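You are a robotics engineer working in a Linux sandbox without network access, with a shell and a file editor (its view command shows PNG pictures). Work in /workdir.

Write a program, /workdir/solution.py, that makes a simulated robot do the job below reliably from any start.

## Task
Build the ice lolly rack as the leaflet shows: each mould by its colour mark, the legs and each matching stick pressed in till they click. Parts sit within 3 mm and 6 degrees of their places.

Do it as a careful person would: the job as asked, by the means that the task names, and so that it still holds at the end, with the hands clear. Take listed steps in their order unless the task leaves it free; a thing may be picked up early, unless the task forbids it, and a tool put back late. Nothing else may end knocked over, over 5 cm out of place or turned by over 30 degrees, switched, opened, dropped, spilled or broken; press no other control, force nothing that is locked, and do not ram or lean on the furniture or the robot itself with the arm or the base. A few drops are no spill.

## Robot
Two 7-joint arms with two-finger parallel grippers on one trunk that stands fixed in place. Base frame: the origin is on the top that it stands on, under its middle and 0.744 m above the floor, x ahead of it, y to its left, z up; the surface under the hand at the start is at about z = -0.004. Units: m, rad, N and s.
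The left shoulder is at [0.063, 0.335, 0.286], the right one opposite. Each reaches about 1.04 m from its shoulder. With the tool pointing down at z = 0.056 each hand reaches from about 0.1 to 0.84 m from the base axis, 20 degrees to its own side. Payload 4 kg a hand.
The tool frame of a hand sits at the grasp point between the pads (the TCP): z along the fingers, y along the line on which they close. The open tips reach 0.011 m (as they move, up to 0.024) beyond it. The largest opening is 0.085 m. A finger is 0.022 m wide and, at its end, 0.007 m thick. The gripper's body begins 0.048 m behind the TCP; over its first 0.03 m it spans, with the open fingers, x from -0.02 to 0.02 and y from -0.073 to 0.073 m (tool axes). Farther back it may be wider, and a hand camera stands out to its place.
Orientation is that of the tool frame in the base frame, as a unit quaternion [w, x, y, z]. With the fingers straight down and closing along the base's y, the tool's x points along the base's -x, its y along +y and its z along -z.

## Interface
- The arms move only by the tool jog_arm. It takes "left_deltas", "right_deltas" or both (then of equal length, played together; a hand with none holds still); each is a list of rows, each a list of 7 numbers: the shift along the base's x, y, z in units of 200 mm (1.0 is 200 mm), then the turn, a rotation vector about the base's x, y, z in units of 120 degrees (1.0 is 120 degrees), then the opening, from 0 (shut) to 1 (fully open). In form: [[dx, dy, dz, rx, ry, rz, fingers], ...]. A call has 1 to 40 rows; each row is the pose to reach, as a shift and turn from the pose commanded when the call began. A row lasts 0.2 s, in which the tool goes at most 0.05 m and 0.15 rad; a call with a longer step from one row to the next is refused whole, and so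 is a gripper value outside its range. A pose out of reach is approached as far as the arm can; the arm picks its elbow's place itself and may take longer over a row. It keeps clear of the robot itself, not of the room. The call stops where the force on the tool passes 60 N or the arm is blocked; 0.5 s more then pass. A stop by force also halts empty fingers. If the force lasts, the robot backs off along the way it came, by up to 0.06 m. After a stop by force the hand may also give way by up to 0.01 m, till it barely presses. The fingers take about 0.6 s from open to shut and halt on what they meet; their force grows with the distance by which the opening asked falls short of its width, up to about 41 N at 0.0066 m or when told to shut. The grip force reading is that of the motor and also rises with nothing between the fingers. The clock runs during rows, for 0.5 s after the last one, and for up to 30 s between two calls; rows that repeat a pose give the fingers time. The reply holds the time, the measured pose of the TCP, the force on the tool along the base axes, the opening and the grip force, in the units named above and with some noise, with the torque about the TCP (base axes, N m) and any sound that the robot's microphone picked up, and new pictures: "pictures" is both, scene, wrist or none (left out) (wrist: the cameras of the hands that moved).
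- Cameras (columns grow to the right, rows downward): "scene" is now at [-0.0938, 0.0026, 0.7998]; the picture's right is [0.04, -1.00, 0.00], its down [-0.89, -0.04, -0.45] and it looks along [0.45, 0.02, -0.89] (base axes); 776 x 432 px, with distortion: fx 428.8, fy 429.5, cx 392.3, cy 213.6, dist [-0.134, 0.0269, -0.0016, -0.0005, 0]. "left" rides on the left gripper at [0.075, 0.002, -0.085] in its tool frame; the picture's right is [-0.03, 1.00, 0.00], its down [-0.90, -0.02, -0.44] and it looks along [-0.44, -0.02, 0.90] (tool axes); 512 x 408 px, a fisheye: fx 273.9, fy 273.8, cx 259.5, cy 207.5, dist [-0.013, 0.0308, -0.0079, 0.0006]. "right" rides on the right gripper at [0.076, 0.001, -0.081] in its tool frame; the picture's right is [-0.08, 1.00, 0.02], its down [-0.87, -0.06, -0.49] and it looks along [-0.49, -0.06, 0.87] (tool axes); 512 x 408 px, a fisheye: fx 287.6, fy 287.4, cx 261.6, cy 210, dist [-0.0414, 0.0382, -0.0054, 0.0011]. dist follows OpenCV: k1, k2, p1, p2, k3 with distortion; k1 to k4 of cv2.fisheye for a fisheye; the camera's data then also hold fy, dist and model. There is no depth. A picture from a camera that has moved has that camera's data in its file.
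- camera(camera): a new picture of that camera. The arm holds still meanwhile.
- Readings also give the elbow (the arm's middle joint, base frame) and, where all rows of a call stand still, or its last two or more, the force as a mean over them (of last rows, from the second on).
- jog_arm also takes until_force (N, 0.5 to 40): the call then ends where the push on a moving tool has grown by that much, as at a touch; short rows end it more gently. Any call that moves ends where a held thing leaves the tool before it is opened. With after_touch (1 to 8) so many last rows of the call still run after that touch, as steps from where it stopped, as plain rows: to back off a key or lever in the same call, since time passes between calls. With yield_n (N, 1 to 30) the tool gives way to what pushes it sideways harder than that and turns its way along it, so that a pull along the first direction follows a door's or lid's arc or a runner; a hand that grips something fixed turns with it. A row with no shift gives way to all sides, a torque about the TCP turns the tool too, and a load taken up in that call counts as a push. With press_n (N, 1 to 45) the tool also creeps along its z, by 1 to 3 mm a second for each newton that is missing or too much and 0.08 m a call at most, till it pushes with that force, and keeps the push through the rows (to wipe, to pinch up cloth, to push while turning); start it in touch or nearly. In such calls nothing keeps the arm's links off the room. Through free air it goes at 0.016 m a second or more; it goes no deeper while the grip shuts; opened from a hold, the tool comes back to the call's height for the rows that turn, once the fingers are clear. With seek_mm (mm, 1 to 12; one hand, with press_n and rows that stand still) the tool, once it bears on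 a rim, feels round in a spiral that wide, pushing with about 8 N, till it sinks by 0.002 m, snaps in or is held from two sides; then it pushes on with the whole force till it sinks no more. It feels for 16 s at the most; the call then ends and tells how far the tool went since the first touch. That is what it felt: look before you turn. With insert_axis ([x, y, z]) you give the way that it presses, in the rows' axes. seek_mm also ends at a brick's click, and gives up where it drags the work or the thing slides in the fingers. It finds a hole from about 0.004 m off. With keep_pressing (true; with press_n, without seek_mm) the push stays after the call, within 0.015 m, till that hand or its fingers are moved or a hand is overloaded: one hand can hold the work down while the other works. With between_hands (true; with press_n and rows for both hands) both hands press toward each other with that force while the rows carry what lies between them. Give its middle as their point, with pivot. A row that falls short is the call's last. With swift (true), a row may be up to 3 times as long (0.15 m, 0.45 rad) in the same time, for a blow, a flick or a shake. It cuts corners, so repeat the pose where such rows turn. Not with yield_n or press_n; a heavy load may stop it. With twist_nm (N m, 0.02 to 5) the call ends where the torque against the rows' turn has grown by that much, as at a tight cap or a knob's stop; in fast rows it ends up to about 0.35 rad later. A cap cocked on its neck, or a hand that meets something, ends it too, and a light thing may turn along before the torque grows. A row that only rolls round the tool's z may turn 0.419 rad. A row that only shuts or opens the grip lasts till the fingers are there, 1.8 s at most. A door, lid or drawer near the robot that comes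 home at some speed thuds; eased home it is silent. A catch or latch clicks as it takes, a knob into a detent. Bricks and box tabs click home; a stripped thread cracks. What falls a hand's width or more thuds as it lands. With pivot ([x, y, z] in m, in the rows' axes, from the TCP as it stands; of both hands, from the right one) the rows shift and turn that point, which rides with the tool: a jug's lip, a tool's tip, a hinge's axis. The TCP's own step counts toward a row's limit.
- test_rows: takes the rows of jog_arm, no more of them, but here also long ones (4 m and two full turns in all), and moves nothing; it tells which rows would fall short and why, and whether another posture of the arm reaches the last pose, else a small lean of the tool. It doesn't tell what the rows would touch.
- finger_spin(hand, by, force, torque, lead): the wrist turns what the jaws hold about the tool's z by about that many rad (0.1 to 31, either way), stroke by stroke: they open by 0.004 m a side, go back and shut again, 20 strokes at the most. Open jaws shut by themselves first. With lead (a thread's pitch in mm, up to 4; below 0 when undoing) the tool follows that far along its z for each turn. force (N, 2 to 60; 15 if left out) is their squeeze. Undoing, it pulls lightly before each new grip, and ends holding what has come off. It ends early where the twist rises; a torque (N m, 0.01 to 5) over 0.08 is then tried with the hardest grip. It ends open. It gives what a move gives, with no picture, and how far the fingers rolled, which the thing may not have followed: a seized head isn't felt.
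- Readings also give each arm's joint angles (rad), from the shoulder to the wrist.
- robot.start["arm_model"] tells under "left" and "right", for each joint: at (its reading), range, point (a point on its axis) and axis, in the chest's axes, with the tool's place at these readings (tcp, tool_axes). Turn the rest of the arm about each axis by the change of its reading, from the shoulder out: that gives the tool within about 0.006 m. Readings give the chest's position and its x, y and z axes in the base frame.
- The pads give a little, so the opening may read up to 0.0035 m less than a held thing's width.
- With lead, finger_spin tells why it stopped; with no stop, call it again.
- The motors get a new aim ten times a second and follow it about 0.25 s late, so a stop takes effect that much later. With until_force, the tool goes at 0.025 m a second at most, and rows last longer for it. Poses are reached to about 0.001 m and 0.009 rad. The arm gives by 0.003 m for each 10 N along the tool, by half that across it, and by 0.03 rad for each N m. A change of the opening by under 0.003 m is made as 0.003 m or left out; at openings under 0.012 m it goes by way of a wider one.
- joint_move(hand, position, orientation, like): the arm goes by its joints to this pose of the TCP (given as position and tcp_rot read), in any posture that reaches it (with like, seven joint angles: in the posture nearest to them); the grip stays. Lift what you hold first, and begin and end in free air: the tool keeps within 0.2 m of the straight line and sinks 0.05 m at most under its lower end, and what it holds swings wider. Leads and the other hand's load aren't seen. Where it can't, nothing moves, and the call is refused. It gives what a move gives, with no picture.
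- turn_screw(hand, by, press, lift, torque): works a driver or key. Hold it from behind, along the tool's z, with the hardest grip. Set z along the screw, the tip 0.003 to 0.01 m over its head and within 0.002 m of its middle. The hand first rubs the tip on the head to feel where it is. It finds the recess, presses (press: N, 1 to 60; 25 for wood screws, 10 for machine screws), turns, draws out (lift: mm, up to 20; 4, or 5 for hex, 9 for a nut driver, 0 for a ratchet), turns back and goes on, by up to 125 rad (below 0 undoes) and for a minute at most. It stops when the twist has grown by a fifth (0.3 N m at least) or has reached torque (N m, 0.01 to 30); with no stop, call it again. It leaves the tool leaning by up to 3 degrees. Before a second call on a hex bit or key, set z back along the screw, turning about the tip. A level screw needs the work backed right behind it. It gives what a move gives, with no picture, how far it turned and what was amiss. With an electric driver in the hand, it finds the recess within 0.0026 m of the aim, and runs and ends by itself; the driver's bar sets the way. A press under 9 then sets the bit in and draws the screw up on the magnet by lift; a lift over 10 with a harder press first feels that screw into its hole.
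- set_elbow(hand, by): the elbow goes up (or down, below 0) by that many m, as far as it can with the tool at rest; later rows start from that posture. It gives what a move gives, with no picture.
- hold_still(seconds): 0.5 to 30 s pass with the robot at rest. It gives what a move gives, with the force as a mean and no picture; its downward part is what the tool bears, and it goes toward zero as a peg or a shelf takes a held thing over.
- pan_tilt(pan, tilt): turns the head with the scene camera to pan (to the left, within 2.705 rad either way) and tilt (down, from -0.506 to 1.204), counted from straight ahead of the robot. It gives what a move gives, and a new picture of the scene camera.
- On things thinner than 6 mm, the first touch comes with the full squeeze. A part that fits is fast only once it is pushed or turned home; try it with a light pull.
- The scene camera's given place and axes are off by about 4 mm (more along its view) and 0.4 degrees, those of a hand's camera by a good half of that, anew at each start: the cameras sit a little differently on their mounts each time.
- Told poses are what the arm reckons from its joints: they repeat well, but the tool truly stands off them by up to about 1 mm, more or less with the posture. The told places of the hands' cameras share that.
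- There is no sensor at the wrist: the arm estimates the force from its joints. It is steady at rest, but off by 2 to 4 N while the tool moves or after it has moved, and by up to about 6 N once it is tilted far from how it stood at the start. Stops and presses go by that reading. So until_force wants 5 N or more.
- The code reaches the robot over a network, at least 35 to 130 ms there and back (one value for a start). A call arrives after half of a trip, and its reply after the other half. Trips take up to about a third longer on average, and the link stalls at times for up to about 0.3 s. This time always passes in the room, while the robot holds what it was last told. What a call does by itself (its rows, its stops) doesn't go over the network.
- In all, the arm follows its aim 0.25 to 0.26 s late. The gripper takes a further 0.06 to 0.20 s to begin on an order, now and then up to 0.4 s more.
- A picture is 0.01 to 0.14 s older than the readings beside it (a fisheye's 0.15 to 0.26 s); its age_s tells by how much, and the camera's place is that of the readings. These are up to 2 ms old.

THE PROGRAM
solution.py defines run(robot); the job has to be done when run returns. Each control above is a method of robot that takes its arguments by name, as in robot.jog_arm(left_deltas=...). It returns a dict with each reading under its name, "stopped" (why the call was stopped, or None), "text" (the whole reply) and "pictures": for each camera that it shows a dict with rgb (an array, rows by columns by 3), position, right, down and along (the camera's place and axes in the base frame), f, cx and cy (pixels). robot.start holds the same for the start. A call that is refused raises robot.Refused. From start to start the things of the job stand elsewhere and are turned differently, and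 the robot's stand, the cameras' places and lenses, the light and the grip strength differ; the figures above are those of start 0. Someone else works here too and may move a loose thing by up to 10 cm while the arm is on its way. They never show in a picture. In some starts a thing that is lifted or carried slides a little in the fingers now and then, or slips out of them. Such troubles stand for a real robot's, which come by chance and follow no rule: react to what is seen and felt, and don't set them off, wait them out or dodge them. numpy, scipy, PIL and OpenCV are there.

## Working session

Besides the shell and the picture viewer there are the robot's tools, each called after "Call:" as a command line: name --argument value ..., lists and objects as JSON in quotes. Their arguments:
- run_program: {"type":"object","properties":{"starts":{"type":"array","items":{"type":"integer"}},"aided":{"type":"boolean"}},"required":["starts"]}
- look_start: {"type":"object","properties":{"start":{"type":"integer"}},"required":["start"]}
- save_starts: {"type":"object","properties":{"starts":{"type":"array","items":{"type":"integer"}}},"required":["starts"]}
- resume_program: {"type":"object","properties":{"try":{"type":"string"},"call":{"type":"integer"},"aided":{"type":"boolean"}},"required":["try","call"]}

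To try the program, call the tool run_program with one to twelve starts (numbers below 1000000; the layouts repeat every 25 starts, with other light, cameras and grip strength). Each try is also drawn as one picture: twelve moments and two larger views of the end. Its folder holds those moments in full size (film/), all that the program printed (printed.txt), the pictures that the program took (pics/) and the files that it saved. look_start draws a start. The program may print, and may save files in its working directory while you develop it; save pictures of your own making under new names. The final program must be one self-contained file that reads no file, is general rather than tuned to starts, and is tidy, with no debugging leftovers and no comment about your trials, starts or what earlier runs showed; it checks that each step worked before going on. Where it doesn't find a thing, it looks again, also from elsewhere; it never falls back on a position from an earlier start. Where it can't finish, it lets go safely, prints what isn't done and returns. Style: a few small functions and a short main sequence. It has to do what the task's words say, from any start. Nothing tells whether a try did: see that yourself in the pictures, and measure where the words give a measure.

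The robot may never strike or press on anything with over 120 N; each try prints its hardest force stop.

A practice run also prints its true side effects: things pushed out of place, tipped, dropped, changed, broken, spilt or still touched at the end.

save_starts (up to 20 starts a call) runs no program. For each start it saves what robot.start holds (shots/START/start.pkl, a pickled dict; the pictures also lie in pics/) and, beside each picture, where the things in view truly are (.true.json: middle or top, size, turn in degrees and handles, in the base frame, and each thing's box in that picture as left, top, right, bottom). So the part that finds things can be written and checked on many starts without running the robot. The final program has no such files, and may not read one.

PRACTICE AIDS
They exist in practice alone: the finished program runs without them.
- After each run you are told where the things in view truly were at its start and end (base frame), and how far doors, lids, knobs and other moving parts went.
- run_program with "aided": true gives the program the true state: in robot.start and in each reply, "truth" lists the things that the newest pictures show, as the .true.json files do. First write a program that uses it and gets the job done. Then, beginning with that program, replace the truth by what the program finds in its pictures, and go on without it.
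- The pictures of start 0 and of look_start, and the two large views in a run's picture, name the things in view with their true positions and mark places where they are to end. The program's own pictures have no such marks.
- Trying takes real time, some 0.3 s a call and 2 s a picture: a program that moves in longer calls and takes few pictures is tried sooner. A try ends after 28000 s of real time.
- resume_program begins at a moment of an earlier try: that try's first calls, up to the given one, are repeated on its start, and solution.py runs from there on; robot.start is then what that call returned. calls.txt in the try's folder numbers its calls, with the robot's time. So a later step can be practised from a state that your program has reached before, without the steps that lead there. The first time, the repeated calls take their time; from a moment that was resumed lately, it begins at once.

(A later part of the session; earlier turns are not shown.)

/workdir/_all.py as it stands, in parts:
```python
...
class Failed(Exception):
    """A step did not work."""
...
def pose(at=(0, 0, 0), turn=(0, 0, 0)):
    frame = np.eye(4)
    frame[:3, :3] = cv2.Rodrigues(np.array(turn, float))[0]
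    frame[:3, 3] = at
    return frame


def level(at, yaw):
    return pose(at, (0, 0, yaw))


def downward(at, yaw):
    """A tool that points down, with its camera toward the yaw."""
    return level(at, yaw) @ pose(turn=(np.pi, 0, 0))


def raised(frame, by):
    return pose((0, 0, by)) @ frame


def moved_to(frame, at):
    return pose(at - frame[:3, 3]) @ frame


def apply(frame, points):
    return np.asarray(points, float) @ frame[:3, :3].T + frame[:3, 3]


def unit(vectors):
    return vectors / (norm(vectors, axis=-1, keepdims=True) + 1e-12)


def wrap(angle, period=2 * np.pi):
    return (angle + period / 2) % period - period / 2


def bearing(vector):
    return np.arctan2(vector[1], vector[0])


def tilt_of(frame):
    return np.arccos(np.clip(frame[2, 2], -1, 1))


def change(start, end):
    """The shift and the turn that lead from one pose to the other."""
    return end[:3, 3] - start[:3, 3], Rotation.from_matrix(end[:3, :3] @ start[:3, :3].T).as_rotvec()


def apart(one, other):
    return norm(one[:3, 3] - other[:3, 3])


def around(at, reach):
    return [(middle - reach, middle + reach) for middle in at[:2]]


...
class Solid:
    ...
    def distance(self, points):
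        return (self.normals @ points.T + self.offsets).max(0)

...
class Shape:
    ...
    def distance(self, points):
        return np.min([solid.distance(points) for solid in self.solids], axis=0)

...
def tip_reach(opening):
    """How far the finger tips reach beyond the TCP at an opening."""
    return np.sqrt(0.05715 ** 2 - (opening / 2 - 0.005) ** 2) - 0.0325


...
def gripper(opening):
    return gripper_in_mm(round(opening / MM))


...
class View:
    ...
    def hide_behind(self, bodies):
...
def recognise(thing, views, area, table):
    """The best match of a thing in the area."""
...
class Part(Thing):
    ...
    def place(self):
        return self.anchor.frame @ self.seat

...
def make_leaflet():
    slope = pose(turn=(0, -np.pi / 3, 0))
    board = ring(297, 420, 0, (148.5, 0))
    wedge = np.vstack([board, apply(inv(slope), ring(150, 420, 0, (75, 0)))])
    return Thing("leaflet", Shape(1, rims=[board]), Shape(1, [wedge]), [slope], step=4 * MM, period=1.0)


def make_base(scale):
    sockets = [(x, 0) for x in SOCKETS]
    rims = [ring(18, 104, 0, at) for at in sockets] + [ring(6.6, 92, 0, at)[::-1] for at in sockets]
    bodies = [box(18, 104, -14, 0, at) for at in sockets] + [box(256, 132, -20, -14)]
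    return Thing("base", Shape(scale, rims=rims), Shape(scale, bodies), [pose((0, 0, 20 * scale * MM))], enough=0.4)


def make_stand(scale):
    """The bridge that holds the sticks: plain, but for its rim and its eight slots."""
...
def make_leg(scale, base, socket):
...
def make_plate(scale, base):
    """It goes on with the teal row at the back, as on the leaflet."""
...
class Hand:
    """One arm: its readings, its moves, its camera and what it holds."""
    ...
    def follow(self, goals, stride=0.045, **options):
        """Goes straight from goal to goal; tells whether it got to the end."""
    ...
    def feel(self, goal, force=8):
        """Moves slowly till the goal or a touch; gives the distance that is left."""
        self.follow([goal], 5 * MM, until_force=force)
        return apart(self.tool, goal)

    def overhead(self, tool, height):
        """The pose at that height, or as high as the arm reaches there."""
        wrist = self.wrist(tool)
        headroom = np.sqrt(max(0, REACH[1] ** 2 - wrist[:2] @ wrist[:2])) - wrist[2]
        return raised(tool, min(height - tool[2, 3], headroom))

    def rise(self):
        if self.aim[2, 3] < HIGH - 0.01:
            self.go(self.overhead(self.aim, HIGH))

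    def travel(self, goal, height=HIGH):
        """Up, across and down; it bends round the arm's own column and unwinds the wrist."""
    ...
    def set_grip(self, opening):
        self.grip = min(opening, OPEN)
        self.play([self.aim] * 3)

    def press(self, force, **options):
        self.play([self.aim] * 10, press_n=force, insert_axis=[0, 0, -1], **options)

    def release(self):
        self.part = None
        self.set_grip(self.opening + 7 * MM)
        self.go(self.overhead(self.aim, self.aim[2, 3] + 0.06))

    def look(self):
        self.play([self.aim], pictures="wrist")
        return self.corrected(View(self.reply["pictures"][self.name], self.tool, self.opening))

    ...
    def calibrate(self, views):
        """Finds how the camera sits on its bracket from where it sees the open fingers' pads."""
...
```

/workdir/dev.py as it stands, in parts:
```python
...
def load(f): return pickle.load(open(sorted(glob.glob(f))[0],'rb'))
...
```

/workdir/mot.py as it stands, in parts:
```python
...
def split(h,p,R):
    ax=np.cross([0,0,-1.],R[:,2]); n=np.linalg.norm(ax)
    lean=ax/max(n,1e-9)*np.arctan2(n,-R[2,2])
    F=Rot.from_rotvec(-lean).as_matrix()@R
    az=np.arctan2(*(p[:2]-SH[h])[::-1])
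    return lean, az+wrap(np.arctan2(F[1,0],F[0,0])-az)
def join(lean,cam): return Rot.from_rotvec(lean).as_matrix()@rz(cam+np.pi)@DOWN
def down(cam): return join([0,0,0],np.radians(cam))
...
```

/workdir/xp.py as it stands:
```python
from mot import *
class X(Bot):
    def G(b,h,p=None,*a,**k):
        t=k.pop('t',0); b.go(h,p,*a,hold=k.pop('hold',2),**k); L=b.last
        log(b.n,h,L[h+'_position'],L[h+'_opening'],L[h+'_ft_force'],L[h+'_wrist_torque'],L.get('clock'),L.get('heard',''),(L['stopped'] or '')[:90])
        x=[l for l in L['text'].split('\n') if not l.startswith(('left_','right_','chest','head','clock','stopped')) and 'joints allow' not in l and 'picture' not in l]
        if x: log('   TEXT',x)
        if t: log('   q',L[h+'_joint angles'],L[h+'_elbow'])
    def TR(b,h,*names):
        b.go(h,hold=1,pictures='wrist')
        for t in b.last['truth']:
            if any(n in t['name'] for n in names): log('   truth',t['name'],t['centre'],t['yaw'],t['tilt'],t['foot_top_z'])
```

View /workdir/start0/pics/000_scene.png

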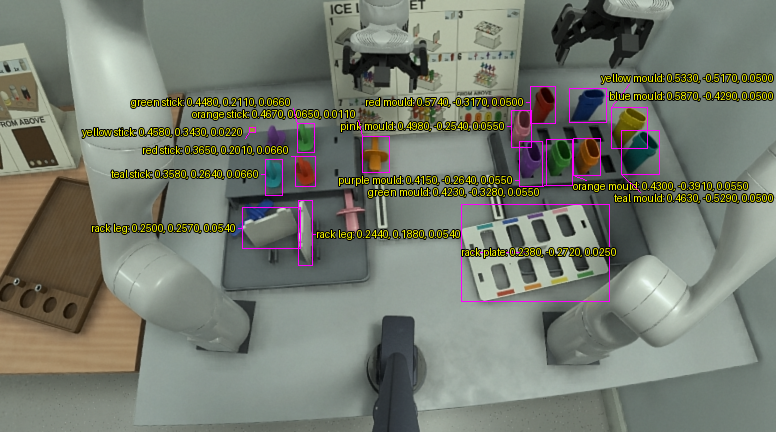

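```bash
cd /workdir && cat > p5_scene.py <<'E'
# ---------------------------------------------------------------- finding things

SIZES = (0.92, 0.96, 1.0, 1.04, 1.08)
HOVER = 0.215           # the TCP's height over the table for a close look


class Scene:
    """The two hands, and the things that they have found."""

    def __init__(self, robot):
        self.hands = self.left, self.right = Hand(robot, "left"), Hand(robot, "right")
        self.things, self.parts, self.rack = [], [], []
        self.table, self.middle = -0.004, np.array([0.33, 0, 0])
        self.chance = np.random.default_rng(0)

    def others(self, *these):
        return [thing for thing in self.things if thing.frame is not None and thing not in these]

    def gaps(self, shape, frame, but=()):
        """The distances from a shape to the things near it."""
        points = apply(frame, shape.points)
        low, high = points.min(0) - 0.03, points.max(0) + 0.03
        return [shape.gap(thing.bulk, inv(frame) @ thing.frame) for thing in self.others(*but)
                if (thing.corners.max(0) > low).all() and (thing.corners.min(0) < high).all()]

    def nearest_hand(self, at):
        return min(self.hands, key=lambda hand: norm(at[:2] - hand.shoulder[:2]))

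    def approach(self, hand, tool):
        """Sends the other hand out of the way, and this one to the pose."""
        other = self.right if hand is self.left else self.left
        aside = max(other.side * frame[1, 3] for frame in (tool, hand.aim, pose(self.middle))) + 0.4
        aside = min(aside, other.side * self.middle[1] + (0.8 if other is self.left else 0.42))
        if other.side * other.aim[1, 3] < aside - 0.05 or other.aim[2, 3] < HIGH - 0.01:
            other.travel(downward((0.33, other.side * max(aside, 0.2), HIGH + 0.03), 0))
        shift, turn = change(hand.aim, tool)
        if norm(shift[:2]) < 0.02 and norm(turn) < 0.4:
            hand.go(tool)
        else:
            hand.travel(tool)

    def look_at(self, hand, at, twist, back):
        """A view of a spot from that side and that far back, as near as the arm and the room allow."""
        yaw = bearing(at - hand.shoulder) + twist
        spot = np.clip(apply(level(at, yaw), (back, 0, 0)) - self.middle, (-1, -0.42, 0), (0.18, 1, 0)) + self.middle
        out = (spot - hand.shoulder)[:2]
        spot[:2] = hand.shoulder[:2] + unit(out) * np.clip(norm(out), 0.24, 0.62)
        tool = raised(downward(spot, bearing(out) + np.clip(wrap(yaw - bearing(out)), -2.3, 2.3)), HOVER)
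        while tool[2, 3] < HIGH and min(self.gaps(gripper(OPEN), tool), default=1) < 0.02:
            tool = raised(tool, 0.02)
        if not hand.part:
            hand.rise()
            hand.grip = OPEN
        self.approach(hand, tool)
        return hand.look()

    def circle(self, hand, at, count=3, back=0.06):
        twists = np.linspace(-2, 2, count) + self.chance.uniform(-0.3, 0.3)
        return [self.look_at(hand, at, twist, back) for twist in twists]

    def sweep(self):
        """Views of the table on both sides of the base."""
        return [view for hand in self.hands for view in self.circle(hand, self.middle + (0.02, hand.side * 0.32, 0), 5, 0.14)]

    def screened(self, views, *these):
        """The views, with all but these things blanked out."""
        for view in views:
            view.hide_behind([(gripper(view.opening), view.tool)] + [(t.bulk, t.frame) for t in self.others(*these)])
        return views

    def find(self, thing, views, area):
        match = recognise(thing, self.screened(views, thing), area, self.table)
        thing.frame = match.frame if match.support >= thing.enough else None
        return thing.frame is not None

    def beside_base(self, right, left):
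        return (0.05, self.middle[0] + 0.35), (self.middle[1] - right, self.middle[1] + left)

    def search(self, thing):
        """Looks for a thing from all round its last place, then all over the table."""
        if thing.frame is not None:
            at = thing.frame[:3, 3]
            if self.find(thing, self.circle(self.nearest_hand(at), at), around(at, 0.16)):
                return
        if not self.find(thing, self.sweep(), self.beside_base(0.62, 0.8)):
            raise Failed(f"the {thing.name} is not to be seen")

    def measure_base(self, views, area):
        """Finds the base, and from it the table's height; gives the size of the set."""
        self.things = []
        matches = {size: recognise(make_base(size), self.screened(views), area, self.table) for size in SIZES}
        size = max(SIZES, key=lambda size: matches[size].support)
        match = fit(make_base(size).look, matches[size].frame, views, "white", (0.01, 0.01, 0.01, 0, 0, 0.1, 0.03),
                    (4, 3, 2, 2))
        size *= norm(match.frame[:3, 0])
        self.base = make_base(size)
        if match.support < self.base.enough:
            raise Failed("the base is not to be seen")
        self.base.frame = level(match.frame[:3, 3], bearing(match.frame[:, 0]))
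        self.table = self.base.corners[:, 2].min()
        self.middle = np.append(self.base.frame[:2, 3], self.table)
        self.things, self.rack = [self.base], [self.base]
        return size

    def overview(self):
        """Views of the whole table from high up, by which the cameras are also set right."""
        views = []
        for hand, spots in ((self.left, (0.45, 0.15)), (self.right, (-0.3, -0.05))):
            hand.grip = OPEN
            for y, twist in zip(spots, self.chance.uniform(-0.3, 0.3) + np.array([0, hand.side])):
                self.approach(hand, downward((0.38, y, HIGH + 0.02), twist))
                views.append(hand.look())
            hand.calibrate(views[-2:])
        return views

    def survey(self):
        """Finds the base, the leaflet, the stick stand and as many of the parts as are in sight."""
        views = self.overview()
        self.measure_base(views, ((0.15, 0.55), (-0.45, 0.45)))
        leaflet = make_leaflet()
        if not self.find(leaflet, views, around(self.middle + (0.2, 0, 0), 0.15)):
            raise Failed("the leaflet is not to be seen")
        self.things.append(leaflet)
        close = self.circle(self.nearest_hand(self.middle), self.middle, back=0.02)
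        size = self.measure_base(close, around(self.middle, 0.03))
        self.stand, plate = make_stand(size), make_plate(size, self.base)
        legs = [make_leg(size, self.base, socket) for socket in SOCKETS]
        moulds, sticks = ([make(size, plate, colour) for colour in HUES] for make in (make_mould, make_stick))
        self.parts = legs + [plate] + moulds + sticks
        self.things += [leaflet, self.stand] + self.parts
        views += close + self.sweep()
        for things, right, left in (([self.stand], -0.15, 0.55), ([plate], 0.55, 0), (legs, -0.1, 0.55),
                                    (moulds, 0.62, 0.15), (sticks, 0.05, 0.8)):
            for thing in things:
                self.find(thing, views, self.beside_base(right, left))
E
cat > p6_grips.py <<'E'
# ---------------------------------------------------------------- choosing a grip

PLAY = 10 * MM          # by which the fingers open wider than what they take


@dataclass
class Grip:
    """A way to take a part: the tool's pose, the width between the pads, and how bad a way it is."""

    hand: Hand
    tool: np.ndarray
    width: float
    cost: float
    passes: bool = False    # whether the other hand can take the part over


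def by_tips(tips, width):
    return tips @ pose((0, 0, -tip_reach(width)))


def seating_pose(hand, part, hold):
    """The tool's pose when the part sits in its place, the easier way round."""
    return min((part.place @ level((0, 0, 0), turn) @ inv(hold) for turn in part.turns),
               key=lambda tool: hand.strain(tool, part.entry + 0.03))


def top_grips(part, hands):
    """Ways to take a standing part so that it can be put straight in."""
    for hand, flip, pitch, roll in product(hands, (0, np.pi), np.arange(-3, 4) * 0.17, (0, -0.12, 0.12)):
        tips = pose((0, 0, part.tips + 11 * MM * abs(pitch)), (roll, pitch, 0)) @ downward((0, 0, 0), flip)
        hold = inv(by_tips(tips, part.width))
        tool = part.frame @ inv(hold)
        strain = hand.strain(tool, 0.11) + hand.strain(seating_pose(hand, part, squared(hold)), part.entry + 0.03)
        crossing = max(0, hand.side * (part.place[1, 3] - tool[1, 3]))
        yield Grip(hand, tool, part.width, strain + abs(pitch) + 5 * abs(roll) + 3 * crossing)


def pinches(part, hands):
    """Ways to pinch a lying part from above."""
    corners = part.corners
    for (rank, along), skew, pitch in product(enumerate(part.pinches), (0, -0.5, 0.5), np.arange(-3, 4) * 0.22):
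        at = apply(part.frame, (0, 0, along))
        at[2] = max(at[2] - 10 * MM, corners[:, 2].min() + (1.5 + 11 * abs(pitch)) * MM)
        tips = level(at, bearing(part.frame[:, 2]) + skew) @ pose(turn=(0, pitch, 0))
        x, y, z = apply(inv(tips), corners).T
        between = y[(np.abs(x) < 11 * MM) & (z > 0)]
        if len(between) < 4:
            continue
        for hand, flip in product(hands, (0, np.pi)):
            tool = by_tips(tips @ downward((0, (between.min() + between.max()) / 2, 0), flip), np.ptp(between))
            passes = hand.name == "left" and not skew and part.passing[0] <= along <= part.passing[1]
            cost = 0.08 * rank + abs(pitch) + 2 * abs(skew) + (0.1 * flip if passes else 2)
            yield Grip(hand, tool, np.ptp(between), cost + hand.strain(tool, 0.15), passes)


def squared(hold):
    """The hold after the pads have turned the part square to them and centred it."""
    axis = max(hold[:3, :2].T, key=lambda axis: abs(axis[1]))
    hold = pose(turn=np.cross(axis, (0, np.sign(axis[1]), 0))) @ hold
    return moved_to(hold, hold[:3, 3] * (1, 0, 1))


def crowding(scene, part, grip):
    """How near the gripper comes to things, and to where the walls may be, on its way down."""
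    shape = gripper(grip.width + PLAY)
    gaps = np.array([min(scene.gaps(shape, raised(grip.tool, by)), default=1) for by in (0, 0.025, 0.05, 0.08)])
    if gaps.min() < -1.5 * MM:
        return np.inf
    known, points = np.vstack([thing.corners for thing in scene.others()]), apply(grip.tool, shape.points)
    overhang = max(0, points[:, 0].max() - known[:, 0].max(), known[:, 1].min() - points[:, 1].min())
    return max(0, 1 - gaps.min() / (5 * MM)) ** 2 * 2 + 20 * overhang


def best_grip(scene, part, hands):
    """The grip that costs least; one like a grip that has failed costs more."""
    best, least = None, np.inf
    for grip in sorted((top_grips if part.stands else pinches)(part, hands), key=lambda grip: grip.cost):
        if grip.cost >= least:
            break
        failures = sum(norm(tool - grip.tool) < 0.1 and apart(tool, grip.tool) < 5 * MM for tool in part.tried)
        cost = grip.cost + failures + crowding(scene, part, grip)
        if cost < least:
            best, least = grip, cost
    if best is None:
        raise Failed(f"there is no room to take the {part.name}")
    return best
E
cat > p7_job.py <<'E'
# ---------------------------------------------------------------- the job

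TRIES = 6
MEETING = np.array([0.39, -0.16, 0.34])     # where one hand passes a part to the other


def confirm(scene, part, view):
    """Corrects a part's pose from a close view; tells whether it is still there."""
    match = fit(part.look, part.frame, scene.screened([view], part), part.channel,
                (0.005, 0.005, 0.001, part.tilt / 3, part.tilt / 3, 0.15, 0))
    if match.support >= part.enough:
        part.frame = match.frame
    return match.support >= part.enough


def grasp(part, grip):
    """Comes down on the part, shuts the fingers and checks that they have it."""
    hand = grip.hand
    part.tried.append(grip.tool)
    hand.set_grip(grip.width + PLAY)
    hand.go(raised(grip.tool, 0.05))
    if hand.feel(grip.tool) > 6 * MM:
        raise Failed(f"something is in the way to the {part.name}")
    if hand.reply["stopped"]:
        hand.go(raised(hand.aim, 1.5 * MM))
    hand.set_grip(0)
    if not 2 * MM < hand.opening < grip.width + 8 * MM:
        hand.set_grip(grip.width + PLAY)
        raise Failed(f"the fingers missed the {part.name}")
    hand.part, hand.hold = part, squared(inv(hand.tool) @ part.frame)


def way_out(stand, part, tool):
    """The level shift that draws a lying part out from under the stick stand."""
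    x, y, z = apply(inv(stand.frame), part.corners).T
    length, width, _ = stand.bulk.points.max(0)
    side = np.sign(apply(inv(stand.frame), tool[:3, 3])[1])
    under = (np.abs(x) < length) & (z < 0)
    return stand.frame[:3, 1] * side * np.max(width + 0.01 - side * y[under], initial=0)


def pick(scene, part):
    """Takes a part from the table after a close look at it; gives the grip."""
    if part.frame is None:
        scene.search(part)
    grip = best_grip(scene, part, scene.hands)
    grip.hand.grip = OPEN
    scene.approach(grip.hand, grip.hand.overhead(grip.tool, scene.table + HOVER))
    if not confirm(scene, part, grip.hand.look()):
        scene.search(part)
    grip = best_grip(scene, part, scene.hands)
    hand = grip.hand
    scene.approach(hand, hand.overhead(grip.tool, scene.table + HOVER))
    grasp(part, grip)
    if not part.stands and scene.stand.frame is not None:
        lifted = raised(hand.aim, 0.01)
        hand.follow([lifted, pose(way_out(scene.stand, part, hand.aim)) @ lifted], 5 * MM, until_force=10)
    hand.follow([raised(hand.aim, 0.07)], 0.015)
    hand.rise()
    return grip


def free_spot(scene, hand):
    """A place on the table within the left hand's reach that is as far as may be from all things."""
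    spots = scene.middle + [(x, y, 0.02) for x in np.arange(-0.2, 0.2, 0.02) for y in np.arange(-0.2, 0.6, 0.02)]
    room = np.min([thing.bulk.distance(apply(inv(thing.frame), spots + (0, 0, z)))
                   for thing in scene.others(hand.part) for z in (0, 0.04)], axis=0)
    reach = np.array([norm((spots - arm.shoulder)[:, :2], axis=1) for arm in (hand, scene.left)])
    fair = ((reach > 0.25) & (reach < 0.6)).all(0) & (spots[:, 0] > 0.15)
    return spots[np.argmax(np.where(fair, np.minimum(room, 0.1) - 0.01 * norm(spots - scene.middle, axis=1), -1))]


def lay_down(scene, hand):
    """Puts what the hand holds on a free place of the table."""
    part, spot = hand.part, free_spot(scene, hand)
    low, high = part.corners.min(0), part.corners.max(0)
    tool = pose(np.append((spot - (low + high) / 2)[:2], scene.table - low[2])) @ hand.aim
    scene.approach(hand, raised(tool, 0.04))
    hand.feel(raised(tool, 5 * MM), 6)
    hand.release()


def hand_over(scene):
    """The left hand turns its part upright, and the right one takes it from above."""
    left, right, part = scene.left, scene.right, scene.left.part
    upright = inv(left.hold)
    tool = moved_to(level((0, 0, 0), bearing(MEETING - left.shoulder) - bearing(upright[:, 2])) @ upright, MEETING)
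    right.travel(downward((0.3, -0.36, MEETING[2] + 0.15), 0))
    left.travel(tool)
    left.go(tool)
    right.grip = OPEN
    right.travel(raised(best_grip(scene, part, [right]).tool, 0.08))
    if not confirm(scene, part, right.look()):
        print(f"the {part.name} is not where the left hand should hold it")
    grasp(part, best_grip(scene, part, [right]))
    left.part = None
    left.set_grip(left.opening + 0.02)
    left.go(left.aim @ pose((0, 0, -0.1)))
    left.travel(downward((0.33, scene.middle[1] + 0.45, HIGH + 0.03), 0))


def fetch(scene, part):
    """Gets a part upright into a hand; gives that hand."""
    for _ in range(3):
        grip = pick(scene, part)
        if part.stands:
            return grip.hand
        if grip.passes:
            hand_over(scene)
            return scene.right
        lay_down(scene, grip.hand)
    raise Failed(f"the {part.name} cannot be stood up")


def line_up(scene, hand):
    """Holds the part over its place, looks at both, and gives the tool's pose that seats it."""
    part = hand.part
    scene.approach(hand, raised(seating_pose(hand, part, hand.hold), part.entry + 0.03))
    view = hand.look()
    match = fit(part.look, part.frame, scene.screened([view], part), part.channel,
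                (0.002, 0, 0.001, 0, 0.01, 0, 0), (12, 8, 6, 4, 3, 2), hand.tool[:3, :3])
    if match.support >= part.enough:
        part.frame, hand.hold = match.frame, inv(hand.tool) @ match.frame
    anchor = part.anchor
    match = fit(anchor.look, anchor.frame, scene.screened([view], anchor), anchor.channel,
                (0.003, 0.003, 0, 0, 0, 0.03, 0))
    if match.support >= anchor.enough:
        shift = match.frame @ inv(anchor.frame)
        for thing in scene.rack:
            thing.frame = shift @ thing.frame
    return seating_pose(hand, part, hand.hold)


def seat(scene, hand):
    """Lowers the held part into its place, presses it home and lets go."""
    part, tool = hand.part, line_up(scene, hand)
    hand.go(raised(tool, part.entry + 8 * MM))
    hand.feel(raised(tool, -5 * MM), 8 if part.clicks else 6)
    clicked = hand.clicked
    if not clicked and hand.tool[2, 3] - tool[2, 3] > part.entry - 6 * MM:
        hand.press(10, seek_mm=5)
        clicked = hand.clicked
    if part.clicks and not clicked and hand.tool[2, 3] - tool[2, 3] < part.entry - 4 * MM:
        hand.press(40)
        clicked = hand.clicked
    if not (clicked if part.clicks else hand.tool[2, 3] - tool[2, 3] < 6 * MM):
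        raise Failed(f"the {part.name} did not go home")
    hand.release()
    part.frame = part.place
    scene.rack.append(part)
    hand.rise()


def build_in(scene, part):
    holders = [hand for hand in scene.hands if hand.part is part]
    seat(scene, holders[0] if holders else fetch(scene, part))


def attempt(scene, step, *arguments):
    """Does a step, and does it again where it fails."""
    for remaining in reversed(range(TRIES)):
        try:
            return step(scene, *arguments)
        except Failed as trouble:
            if not remaining:
                raise
            print(f"{trouble}; trying again")
            for hand in scene.hands:
                hand.rise()


def run(robot):
    scene = Scene(robot)
    try:
        attempt(scene, Scene.survey)
        for part in scene.parts:
            attempt(scene, build_in, part)
    except (Failed, robot.Refused) as trouble:
        missing = [part.name for part in scene.parts if part not in scene.rack]
        print(f"stopped, as {trouble}; not built in: {', '.join(missing) or 'any part'}")
E
cat > build.sh <<'E'
cd /workdir
python - "$@" <<'P'
import glob,sys
src='\n\n'.join(open(f).read() for f in sorted(glob.glob('/workdir/p[0-9]_*.py')))
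if len(sys.argv)>1: src+='\n\n'+''.join(open('/workdir/'+f+'.py').read() for f in sys.argv[1:])
open('/workdir/solution.py','w').write(src)
compile(src,'solution.py','exec')
P
E
cat > debug.py <<'E'
# ======== debug wrapper
import pickle as _pk, time as _time, traceback as _tb, sys as _sys
np.set_printoptions(suppress=True, precision=4, linewidth=200)
_D = {'n': 0, 'calls': 0, 'truth': {}, 'clock': 0, 'scene': None}
def _log(*a):
    with open('log.txt', 'a') as f: _print(f"[{_D['calls']} {_D['clock']:.0f}]", *a, file=f)
_print = print
def print(*a): _log('PRINT', *a); _print(*a)
def _p(F): return 'None' if F is None else f"({F[0,3]*1e3:.1f},{F[1,3]*1e3:.1f},{F[2,3]*1e3:.1f} yaw {np.degrees(bearing(F[:,0])):.1f} tilt {np.degrees(tilt_of(F)):.1f})"
def _err(thing, F=None):
    F = thing.frame if F is None else F
    if F is None: return ''
    pts = thing.bulk.points; c = apply(F, (pts.min(0) + pts.max(0)) / 2)
    ts = [t for t in _D['truth'].values() if thing.name in t['name']]
    if not ts: return ''
    t = min(ts, key=lambda t: norm(c - t['centre']))
    return f"err {((c - t['centre']) * 1e3).round(1)} dyaw {wrap(np.degrees(bearing(F[:,0])) - t.get('turn', t.get('yaw', 0)), 90):.1f} truetilt {t.get('tilt')} age {_D['n'] - t['n']}"
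class _Robot:
    def __init__(s, r): s._r = r; s.start = r.start; s.Refused = r.Refused
    def __getattr__(s, name):
        def call(**kw):
            rep = getattr(s._r, name)(**kw); _D['calls'] += 1; _D['clock'] = rep.get('clock', 0)
            if rep.get('truth'):
                if any('leg' in t['name'] for t in rep['truth']):
                    new = [t for t in rep['truth'] if 'leg' in t['name']]
                    if len(new) == 2: _D['truth'] = {k: t for k, t in _D['truth'].items() if 'leg' not in t['name']}
                for t in rep['truth']: _D['truth'][t['name'], round(t['centre'][1], 2) if 'leg' in t['name'] else 0] = dict(t, n=_D['n'] + 1)
            h = 'left' if 'left_deltas' in kw else 'right'
            opts = {k: v for k, v in kw.items() if 'deltas' not in k and k not in ('pictures', 'insert_axis')}
            if opts or rep.get('stopped') or rep.get('heard'):
                _log('  ', h, opts, 'pos', rep[h + '_position'], 'F', rep[h + '_ft_force'], 'open', rep[h + '_opening'], 'stopped', rep.get('stopped'), 'heard', rep.get('heard'), '|', rep['text'].split('\n')[0][:260] if 'press_n' in opts else '')
            if h == 'right' and _D['scene'] and rep['right_elbow'][1] < _D['scene'].middle[1] - 0.53: _log('   ELBOW', rep['right_elbow'], _D['scene'].middle)
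            return rep
        return call
def _wrap(owner, name, after=None, before=None):
    g = globals(); old = getattr(owner, name) if owner else g[name]
    def new(*a, **k):
        if before: before(*a, **k)
        t = _time.time(); out = old(*a, **k); _D['dt'] = _time.time() - t
        if after: after(out, *a, **k)
        return out
    setattr(owner, name, new) if owner else g.__setitem__(name, new)
def _state():
    sc = _D['scene']
    return dict(things=[(t.name, t.frame, t in sc.rack) for t in sc.things], table=sc.table, middle=sc.middle, size=_D.get('size'),
                hands={h.name: dict(error=h.camera_error, part=sc.things.index(h.part) if h.part else None, hold=h.hold, grip=h.grip, aim=h.aim) for h in sc.hands})
def _looked(view, hand):
    P = dict(hand.reply['pictures'][hand.name]); P['rgb'] = cv2.imencode('.png', P['rgb'])[1]
    P.update(tool=hand.tool, opening=hand.opening, hand=hand.name, truth=hand.reply.get('truth'), state=_state(), call=_D['calls'])
    _D['n'] += 1; view.n = _D['n']; _pk.dump(P, open(f"v{_D['n']:03d}.pkl", 'wb'))
    _log('  view', _D['n'], hand.name, _p(hand.tool))
_wrap(Hand, 'look', _looked)
_wrap(Hand, 'calibrate', lambda o, h, v: _log('calib', h.name, h.camera_error * 1e3))
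def _played(ok, hand, frames, **k):
    if not ok and not k.get('until_force') and not k.get('press_n'): _log('   SHORT', hand.name, 'want', _p(frames[-1]), 'got', _p(hand.tool), hand.reply[hand.name + '_joint angles'], hand.reply['text'].split('\n')[0][:300])
_wrap(Hand, 'play', _played)
_wrap(Scene, '__init__', lambda o, s, r: _D.update(scene=s))
_wrap(Scene, 'measure_base', lambda o, s, *a: (_D.update(size=o), _log('base', o, _p(s.base.frame), 'table', s.table)))
def _fitted(m, shape, frame, views, *a, **k):
    who = _sys._getframe(2).f_code.co_name
    if who in ('recognise', '<listcomp>', 'calibrate') or not _D['scene']: return
    th = [t for t in _D['scene'].things if shape in (t.look, t.bulk)]
    d, r = change(frame, m.frame)
    _log('  fit', who, th[0].name if th else '?', f'sup {m.support:.2f} seen {m.seen:.0f}', 'moved', (d * 1e3).round(1), np.degrees(r).round(1), _err(th[0], m.frame) if th else '')
_wrap(None, 'fit', _fitted)
_wrap(None, 'recognise', lambda m, th, *a: _log('  recognise', th.name, f"sup {m.support:.2f} seen {m.seen:.0f}", _p(m.frame), _err(th, m.frame), f"{_D['dt']:.1f}s"))
_wrap(None, 'best_grip', lambda g, sc, part, *a: _log('  grip', part.name, g.hand.name, _p(g.tool), f"w {g.width*1e3:.1f} cost {g.cost:.2f} crowd {crowding(sc, part, g):.2f} passes {g.passes} at {(apply(inv(part.frame) @ g.tool, (0, 0, .024)) * 1e3).round()} {_D['dt']:.1f}s"))
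_wrap(None, 'grasp', lambda o, part, g: _log('  grasped', part.name, g.hand.opening, 'expected', round(g.width, 4)))
for _n in ('build_in', 'hand_over', 'lay_down', 'seat'):
    _wrap(None, _n, before=lambda sc, *a, _n=_n: _log(_n.upper(), *[getattr(x, 'name', x) for x in a]))
_run = run
def run(robot):
    try: _run(_Robot(robot))
    except Exception: _log(_tb.format_exc()); _print(_tb.format_exc()[-600:])
    _log('END')
E
python -c "
import json;print(json.load(open('/workdir/shots/0/pics/000_left.true.json')))" | head -c 700; sh build.sh debug
```

```text
{'time_s': 0.0, 'things': [{'name': 'rack plate', 'centre': [0.238, -0.272, 0.025], 'size': [0.27, 0.159, 0.028], 'yaw': -77.0, 'tilt': 3, 'foot_top_z': [0.003, 0.048], 'box': [-49, -94, 159, 120]}, {'name': 'red mould', 'centre': [0.574, -0.317, 0.05], 'size': [0.034, 0.058, 0.107], 'yaw': -77.0, 'tilt': 0, 'foot_top_z': [-0.004, 0.103], 'box': [6, 221, 66, 285]}, {'name': 'orange mould', 'centre': [0.43, -0.391, 0.055], 'size': [0.034, 0.058, 0.107], 'yaw': -86.0, 'tilt': 0, 'foot_top_z': [0.001, 0.108], 'box': [-55, 149, -22, 196]}, {'name': 'yellow mould', 'centre': [0.533, -0.517, 0.05], 'size': [0.034, 0.058, 0.107], 'yaw': -34.0, 'tilt': 0, 'foot_top_z': [-0.004, 0.103], 'box': [-57, 
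```

Call:
run_program --starts '[108,101]' --aided true

```text
start 108: the program ran to its end; ended at 327 s after 146 calls; force stops 0; side effects: none; picture: runs/012_start108/film.png
truly, at the start (base frame, m): rack plate middle [0.185, -0.135, 0.027], turned 6.0 degrees; red mould middle [0.48, -0.158, 0.054], turned -91.0 degrees; orange mould middle [0.398, -0.159, 0.054], turned -97.0 degrees; yellow mould middle [0.482, -0.283, 0.054], turned 91.0 degrees; green mould middle [0.397, -0.097, 0.054], turned -89.0 degrees; teal mould middle [0.401, -0.285, 0.054], turned 91.0 degrees; blue mould middle [0.547, -0.177, 0.049], turned -87.0 degrees; purple mould middle [0.399, -0.222, 0.054], turned 86.0 degrees; pink mould middle [0.483, 0.021, 0.049], turned 123.0 degrees; rack leg middle [0.261, 0.468, 0.054], turned -2.0 degrees; rack leg middle [0.263, 0.364, 0.054], turned -130.0 degrees; red stick middle [0.372, 0.449, 0.065], turned 111.0 degrees; orange stick middle [0.426, 0.284, 0.065], turned 111.0 degrees; yellow stick middle [0.415, 0.596, 0.016], turned 158.0 degrees; green stick middle [0.375, 0.386, 0.065], turned -70.0 degrees; teal stick middle [0.512, 0.402, 0.016], turned -3.0 degrees
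truly, at the end (base frame, m): rack plate middle [0.185, -0.135, 0.027], turned 6.0 degrees; red mould middle [0.48, -0.158, 0.054], turned -91.0 degrees; orange mould middle [0.398, -0.159, 0.054], turned -97.0 degrees; yellow mould middle [0.482, -0.283, 0.054], turned 91.0 degrees; green mould middle [0.397, -0.097, 0.054], turned -89.0 degrees; teal mould middle [0.401, -0.285, 0.054], turned 91.0 degrees; blue mould middle [0.547, -0.177, 0.049], turned -87.0 degrees; purple mould middle [0.399, -0.222, 0.054], turned 86.0 degrees; pink mould middle [0.483, 0.021, 0.049], turned 123.0 degrees; rack leg middle [0.349, -0.021, 0.055], turned -89.0 degrees; rack leg middle [0.344, 0.219, 0.055], turned -89.0 degrees; red stick middle [0.372, 0.449, 0.065], turned 111.0 degrees; orange stick middle [0.426, 0.284, 0.065], turned 111.0 degrees; yellow stick middle [0.415, 0.596, 0.016], turned 158.0 degrees; green stick middle [0.375, 0.386, 0.065], turned -70.0 degrees; blue stick middle [0.369, 0.511, 0.065], turned -89.0 degrees
the fingers missed the plate; trying again
the fingers missed the plate; trying again
the fingers missed the plate; trying again
the fingers missed the plate; trying again
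the fingers missed the plate; trying again
stopped, as the fingers missed the plate; not built in: plate, teal mould, blue mould, purple mould, pink mould, red mould, orange mould, yellow mould, green mould, teal stick, blue stick, purple stick, pink stick, red stick, orange stick, yellow stick, green stick

start 101: the program ran to its end; ended at 509 s after 235 calls; force stops 0; side effects: none; picture: runs/012_start101/film.png
truly, at the start (base frame, m): rack plate middle [0.174, -0.115, 0.021], turned -103.0 degrees; red mould middle [0.384, -0.215, 0.05], turned -97.0 degrees; orange mould middle [0.456, -0.103, 0.05], turned -90.0 degrees; yellow mould middle [0.444, -0.347, 0.045], turned -114.0 degrees; green mould middle [0.456, -0.159, 0.05], turned 103.0 degrees; teal mould middle [0.354, -0.345, 0.045], turned -129.0 degrees; blue mould middle [0.383, -0.103, 0.05], turned 89.0 degrees; purple mould middle [0.456, -0.215, 0.05], turned -90.0 degrees; pink mould middle [0.383, -0.159, 0.05], turned 90.0 degrees; rack leg middle [0.256, 0.489, 0.049], turned 88.0 degrees; rack leg middle [0.257, 0.416, 0.049], turned -176.0 degrees; red stick middle [0.432, 0.339, 0.059], turned 92.0 degrees; orange stick middle [0.363, 0.399, 0.059], turned -88.0 degrees; yellow stick middle [0.403, 0.584, 0.016], turned -175.0 degrees; green stick middle [0.366, 0.455, 0.059], turned 106.0 degrees; teal stick middle [0.435, 0.395, 0.059], turned -90.0 degrees
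truly, at the end (base frame, m): rack plate middle [0.174, -0.115, 0.021], turned -103.0 degrees; red mould middle [0.384, -0.215, 0.05], turned -97.0 degrees; orange mould middle [0.456, -0.103, 0.05], turned -90.0 degrees; yellow mould middle [0.444, -0.347, 0.045], turned -114.0 degrees; green mould middle [0.456, -0.159, 0.05], turned 103.0 degrees; teal mould middle [0.354, -0.345, 0.045], turned -129.0 degrees; blue mould middle [0.383, -0.103, 0.05], turned 89.0 degrees; purple mould middle [0.456, -0.215, 0.05], turned -90.0 degrees; pink mould middle [0.383, -0.159, 0.05], turned 90.0 degrees; rack leg middle [0.298, 0.202, 0.05], turned 122.0 degrees; rack leg middle [0.257, 0.416, 0.049], turned -176.0 degrees; red stick middle [0.432, 0.339, 0.059], turned 92.0 degrees; orange stick middle [0.363, 0.399, 0.059], turned -88.0 degrees; yellow stick middle [0.403, 0.584, 0.016], turned -175.0 degrees; green stick middle [0.366, 0.455, 0.059], turned 106.0 degrees; teal stick middle [0.435, 0.395, 0.059], turned -90.0 degrees
the leg is not to be seen; trying again
the right arm did not get where it should; trying again
the right arm did not get where it should; trying again
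the right arm did not get where it should; trying again
the right arm did not get where it should; trying again
stopped, as the right arm did not get where it should; not built in: leg, plate, teal mould, blue mould, purple mould, pink mould, red mould, orange mould, yellow mould, green mould, teal stick, blue stick, purple stick, pink stick, red stick, orange stick, yellow stick, green stick
```

```bash
cd /workdir && head -95 runs/012_start108/log.txt | cut -c1-260
```

```text
[5 14]   view 1 left (380.4,450.0,320.0 yaw 4.6 tilt 179.7)
[7 18]   view 2 left (380.1,150.0,320.3 yaw 61.7 tilt 179.9)
[7 18] calib left [ 1.1501 -2.9984 -1.3597]
[10 24]   view 3 right (379.8,-299.6,319.6 yaw -7.7 tilt 179.8)
[12 27]   view 4 right (380.2,-49.9,319.8 yaw -65.3 tilt 179.9)
[12 27] calib right [ 0.9253 -2.8536  2.2913]
[12 27]   recognise base sup 0.26 seen 140 (236.9,-353.0,4.7 yaw -89.0 tilt 0.0)  0.5s
[12 27]   recognise base sup 0.46 seen 239 (353.3,-128.9,18.0 yaw -88.5 tilt 0.0)  1.0s
[12 27]   recognise base sup 0.45 seen 295 (346.5,106.8,17.4 yaw -88.8 tilt 0.0)  1.0s
[12 27]   recognise base sup 0.60 seen 300 (346.5,99.6,17.8 yaw -88.8 tilt 0.0)  0.5s
[12 27]   recognise base sup 0.46 seen 264 (354.4,-142.7,17.7 yaw -88.7 tilt 0.0)  0.5s
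[12 27]   fit measure_base ? sup 0.57 seen 300 moved [-0.3  0.6 -0.3] [0.  0.  0.1] 
[12 27] base 1.0508005271664411 (346.2,100.2,17.5 yaw -88.7 tilt 0.0) table -0.003503887326248893
[12 27]   recognise leaflet sup 0.93 seen 154 (539.7,103.5,2.7 yaw 1.3 tilt 60.0)  0.6s
[16 41]   view 5 left (326.1,96.9,212.2 yaw -169.8 tilt 179.8)
[19 48]   view 6 left (357.6,83.9,211.3 yaw -55.5 tilt 179.7)
[22 54]   view 7 left (356.8,117.7,211.7 yaw 59.1 tilt 179.9)
[22 54]   recognise base sup 0.44 seen 280 (351.2,82.0,14.8 yaw -88.7 tilt 0.0)  0.2s
[22 54]   recognise base sup 0.44 seen 292 (349.4,107.5,20.5 yaw -88.4 tilt 0.0)  0.1s
[22 54]   recognise base sup 0.58 seen 304 (346.6,92.0,16.2 yaw -88.7 tilt 0.0)  0.1s
[22 54]   recognise base sup 0.78 seen 316 (346.0,98.7,19.6 yaw -88.7 tilt 0.0)  0.1s
[22 54]   recognise base sup 0.52 seen 328 (344.6,97.9,11.4 yaw -89.4 tilt 0.0)  0.1s
[22 54]   fit measure_base ? sup 0.82 seen 316 moved [-0.  -0.1 -1.5] [0. 0. 0.] 
[22 54] base 1.0478246849351327 (346.0,98.6,18.1 yaw -88.7 tilt 0.0) table -0.0028224032731569704
[26 64]   view 8 left (305.3,292.6,212.1 yaw -116.0 tilt 179.9)
[29 68]   view 9 left (439.1,299.1,212.3 yaw -58.6 tilt 179.8)
[32 73]   view 10 left (505.9,415.9,211.9 yaw -1.3 tilt 180.0)
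[35 78]   view 11 left (444.5,534.8,212.5 yaw 55.9 tilt 179.8)
[38 83]   view 12 left (310.3,546.9,212.4 yaw 113.0 tilt 179.9)
[41 92]   view 13 right (381.9,-321.9,212.7 yaw -83.4 tilt 180.0)
[44 97]   view 14 right (491.4,-282.8,212.2 yaw -26.2 tilt 179.9)
[47 102]   view 15 right (485.7,-148.7,212.5 yaw 31.2 tilt 179.8)
[50 107]   view 16 right (369.0,-81.3,212.2 yaw 88.4 tilt 179.8)
[53 112]   view 17 right (250.0,-142.8,212.2 yaw 145.9 tilt 180.0)
[53 112]   recognise stick stand sup 0.45 seen 50 (413.5,419.9,68.9 yaw -87.2 tilt 0.0)  0.7s
[53 112]   recognise plate sup 0.61 seen 327 (133.0,-140.2,11.4 yaw 6.0 tilt 7.0) err [-53.1  -5.2  -6.2] dyaw -0.0 truetilt 7 age 0 1.3s
[53 112]   recognise leg sup 0.55 seen 27 (263.5,364.9,93.8 yaw -40.0 tilt 0.0) err [0.5 0.9 0.5] dyaw 0.0 truetilt 0 age 0 1.7s
[53 112]   recognise leg sup 0.47 seen 16 (260.8,468.6,93.8 yaw 88.1 tilt 0.0) err [-0.2  0.6  0.5] dyaw 0.1 truetilt 0 age 0 1.2s
[53 112]   recognise teal mould sup 0.33 seen 43 (400.5,-283.1,108.2 yaw 1.6 tilt 0.0) err [-0.5  1.9  1.8] dyaw 0.6 truetilt 0 age 0 2.8s
[53 112]   recognise blue mould sup 0.56 seen 55 (545.8,-176.8,104.0 yaw -179.9 tilt 0.0) err [-1.2  0.2  2.6] dyaw -2.9 truetilt 0 age 0 2.3s
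[53 112]   recognise purple mould sup 0.41 seen 56 (399.0,-221.1,109.0 yaw -3.7 tilt 0.0) err [-0.   0.9  2.6] dyaw 0.3 truetilt 0 age 0 2.3s
[53 112]   recognise pink mould sup 0.60 seen 68 (482.6,20.3,104.4 yaw -146.6 tilt 0.2) err [-0.3 -0.5  3. ] dyaw 0.4 truetilt 0 age 0 2.7s
[53 112]   recognise red mould sup 0.36 seen 44 (479.3,-156.9,110.3 yaw 175.8 tilt 0.1) err [-0.6  1.1  3.9] dyaw -3.2 truetilt 0 age 0 5.0s
[53 112]   recognise orange mould sup 0.47 seen 52 (398.0,-158.5,109.4 yaw -7.7 tilt 0.0) err [0.  0.4 3. ] dyaw -0.7 truetilt 0 age 0 2.6s
[53 112]   recognise yellow mould sup 0.48 seen 29 (481.9,-282.1,109.8 yaw -177.3 tilt 0.0) err [-0.1  0.9  3.4] dyaw 1.7 truetilt 0 age 0 2.3s
[53 112]   recognise green mould sup 0.42 seen 42 (396.9,-96.8,108.3 yaw 4.7 tilt 0.1) err [-0.2  0.3  1.9] dyaw 3.7 truetilt 0 age 0 2.2s
[53 112]   recognise teal stick sup 0.58 seen 31 (521.9,401.5,12.9 yaw 86.3 tilt 107.5) err [-0.6  0.1  0.2] dyaw -0.7 truetilt 106 age 0 1.6s
[53 112]   recognise blue stick sup 0.55 seen 22 (368.3,511.5,75.8 yaw 179.7 tilt 0.8) err [-0.7  0.4 -0.2] dyaw -1.3 truetilt 0 age 7 1.8s
[53 112]   recognise purple stick sup 0.64 seen 22 (452.7,452.8,75.0 yaw -168.2 tilt 1.1)  1.7s
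[53 112]   recognise pink stick sup 0.26 seen 32 (344.9,305.7,18.1 yaw -92.6 tilt 79.1)  1.6s
[53 112]   recognise red stick sup 0.61 seen 30 (371.6,449.1,75.4 yaw 20.9 tilt 0.3) err [-0.4 -0.  -0.6] dyaw -0.1 truetilt 0 age 0 2.2s
[53 112]   recognise orange stick sup 0.62 seen 31 (425.2,284.3,74.8 yaw -156.5 tilt 1.3) err [-0.7  0.5 -1.2] dyaw 2.5 truetilt 1 age 0 2.6s
[53 112]   recognise yellow stick sup 0.50 seen 28 (404.7,599.2,15.4 yaw -112.1 tilt 108.2) err [-0.6 -0.7  2.8] dyaw -0.1 truetilt 106 age 0 1.6s
[53 112]   recognise green stick sup 0.68 seen 33 (374.8,386.4,74.6 yaw -159.9 tilt 0.4) err [-0.2  0.5 -1.4] dyaw 0.1 truetilt 0 age 0 1.6s
[53 112] BUILD_IN leg
[53 112]   grip leg left (266.7,362.2,97.9 yaw -40.0 tilt 170.3) w 6.3 cost 0.29 crowd 0.00 passes False at [  0.   0. -20.] 0.1s
[56 151]   view 18 left (266.8,361.7,212.1 yaw -40.3 tilt 170.2)
[56 151]   fit confirm leg sup 0.84 seen 94 moved [-0.9  0.3 -0.3] [0.  0.  0.1] err [-0.4  1.2  0.2] dyaw 0.1 truetilt 0 age 0
[56 151]   grip leg left (265.8,362.5,97.7 yaw -39.9 tilt 170.3) w 6.3 cost 0.29 crowd 0.00 passes False at [  0.  -0. -20.] 0.0s
[60 158]    left {'until_force': 8} pos [0.2658, 0.3627, 0.0979] F [-1.8, -0.3, 0.8] open 0.016 stopped None heard None | 
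[61 159]   grasped leg 0.0064 expected 0.0063
[63 162] SEAT left
[65 166]   view 19 left (347.4,218.0,143.7 yaw 1.0 tilt 170.2)
[65 166]   fit line_up leg sup 0.50 seen 30 moved [-0.6 -0.  -0.2] [ 0.  -0.1 -0. ] err [-2.2 -0.   0.8] dyaw 0.0 truetilt 0 age 0
[65 166]   fit line_up base sup 0.81 seen 147 moved [-0.6  1.5  0. ] [0.  0.  0.4] 
[67 169]    left {'until_force': 8} pos [0.3468, 0.2199, 0.1138] F [-1.3, 0.0, 0.2] open 0.0064 stopped stopped in row 4 (left hand): the force on the tool changed by as much as was asked; the commanded pose now lies on the row's line, as far along as the tool
[68 174]    left {'press_n': 10, 'seek_mm': 5} pos [0.3468, 0.2186, 0.099] F [-1.1, -0.4, 1.9] open 0.0064 stopped stopped in row 10 (left hand): it sank and bears again, or is held from two sides; the commanded pose is now the measured one heard snap | clock:
[71 178] BUILD_IN leg
[71 178]   grip leg left (260.8,468.6,96.4 yaw 88.1 tilt 180.0) w 6.3 cost 0.19 crowd 0.00 passes False at [  0.  -0. -21.] 0.0s
[73 183]   view 20 left (260.8,469.0,212.1 yaw 88.2 tilt 180.0)
[73 183]   fit confirm leg sup 0.80 seen 94 moved [-0.4 -1.4 -0. ] [0.  0.  0.1] err [-0.7 -0.9  0.4] dyaw 0.2 truetilt 0 age 0
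[73 183]   grip leg left (260.3,467.1,96.3 yaw 88.2 tilt 180.0) w 6.3 cost 0.19 crowd 0.00 passes False at [  0.  -0. -21.] 0.0s
[77 190]    left {'until_force': 8} pos [0.2601, 0.4674, 0.0962] F [-1.0, 0.7, 1.0] open 0.0163 stopped None heard None | 
[78 192]   grasped leg 0.0064 expected 0.0063
[80 195] SEAT left
[82 201]   view 21 left (349.3,-19.1,142.2 yaw 1.7 tilt 179.9)
[82 201]   fit line_up leg sup 0.51 seen 39 moved [ 0.2  0.  -0.6] [-0.  0.  0.] err [-0.8 -0.   0.8] dyaw -0.3 truetilt 0 age 0
[82 201]   fit line_up base sup 0.71 seen 68 moved [-0.7 -1.   0. ] [ 0.   0.  -0.4] 
[84 204]    left {'until_force': 8} pos [0.3483, -0.0208, 0.0975] F [0.8, -0.7, 0.4] open 0.0064 stopped stopped in row 7 (left hand): the force on the tool changed by as much as was asked; the commanded pose now lies on the row's line, as far along as the too
[87 208] BUILD_IN plate
[87 208]   grip plate right (137.4,-139.4,42.7 yaw -174.2 tilt 167.5) w 6.3 cost 0.60 crowd 0.15 passes False at [ 0. -0.  8.] 0.0s
[91 221]   view 22 right (137.0,-139.1,212.7 yaw -174.1 tilt 167.3)
[91 221]   fit confirm plate sup 0.68 seen 744 moved [-0.1 -1.2  0.1] [-0.   0.4 -0.1] err [-53.2  -6.4  -6.1] dyaw -0.1 truetilt 7 age 0
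[91 221]   grip plate right (137.5,-140.6,42.8 yaw -174.3 tilt 167.1) w 6.3 cost 0.60 crowd 0.15 passes False at [0. 0. 8.] 0.0s
[95 228]    right {'until_force': 8} pos [0.1377, -0.1399, 0.043] F [-0.1, 0.9, 1.7] open 0.0166 stopped None heard None | 
[97 231] PRINT the fingers missed the plate; trying again
[98 233] BUILD_IN plate
[98 233]   grip plate right (141.3,-140.2,43.3 yaw -174.4 tilt 157.4) w 6.3 cost 0.78 crowd 0.12 passes False at [ 0.  0. 10.] 0.1s
[100 236]   view 23 right (141.0,-139.9,212.3 yaw -174.4 tilt 157.2)
[100 236]   fit confirm plate sup 0.68 seen 744 moved [ 0.1 -0.4 -0. ] [ 0.1 -0.1  0.1] err [-53.   -6.8  -6.1] dyaw -0.1 truetilt 7 age 0
[100 236]   grip plate right (141.4,-140.6,43.3 yaw -174.4 tilt 157.5) w 6.3 cost 0.78 crowd 0.12 passes False at [ 0.  0. 10.] 0.0s
[104 243]    right {'until_force': 8} pos [0.1408, -0.14, 0.0437] F [-1.6, 0.4, 2.1] open 0.0166 stopped None heard None | 
[106 246] PRINT the fingers missed the plate; trying again
[107 248] BUILD_IN plate
[107 248]   grip plate left (129.8,-141.8,39.4 yaw 5.9 tilt 173.3) w 6.3 cost 0.96 crowd 0.17 passes False at [ 0. -0.  4.] 0.1s
```

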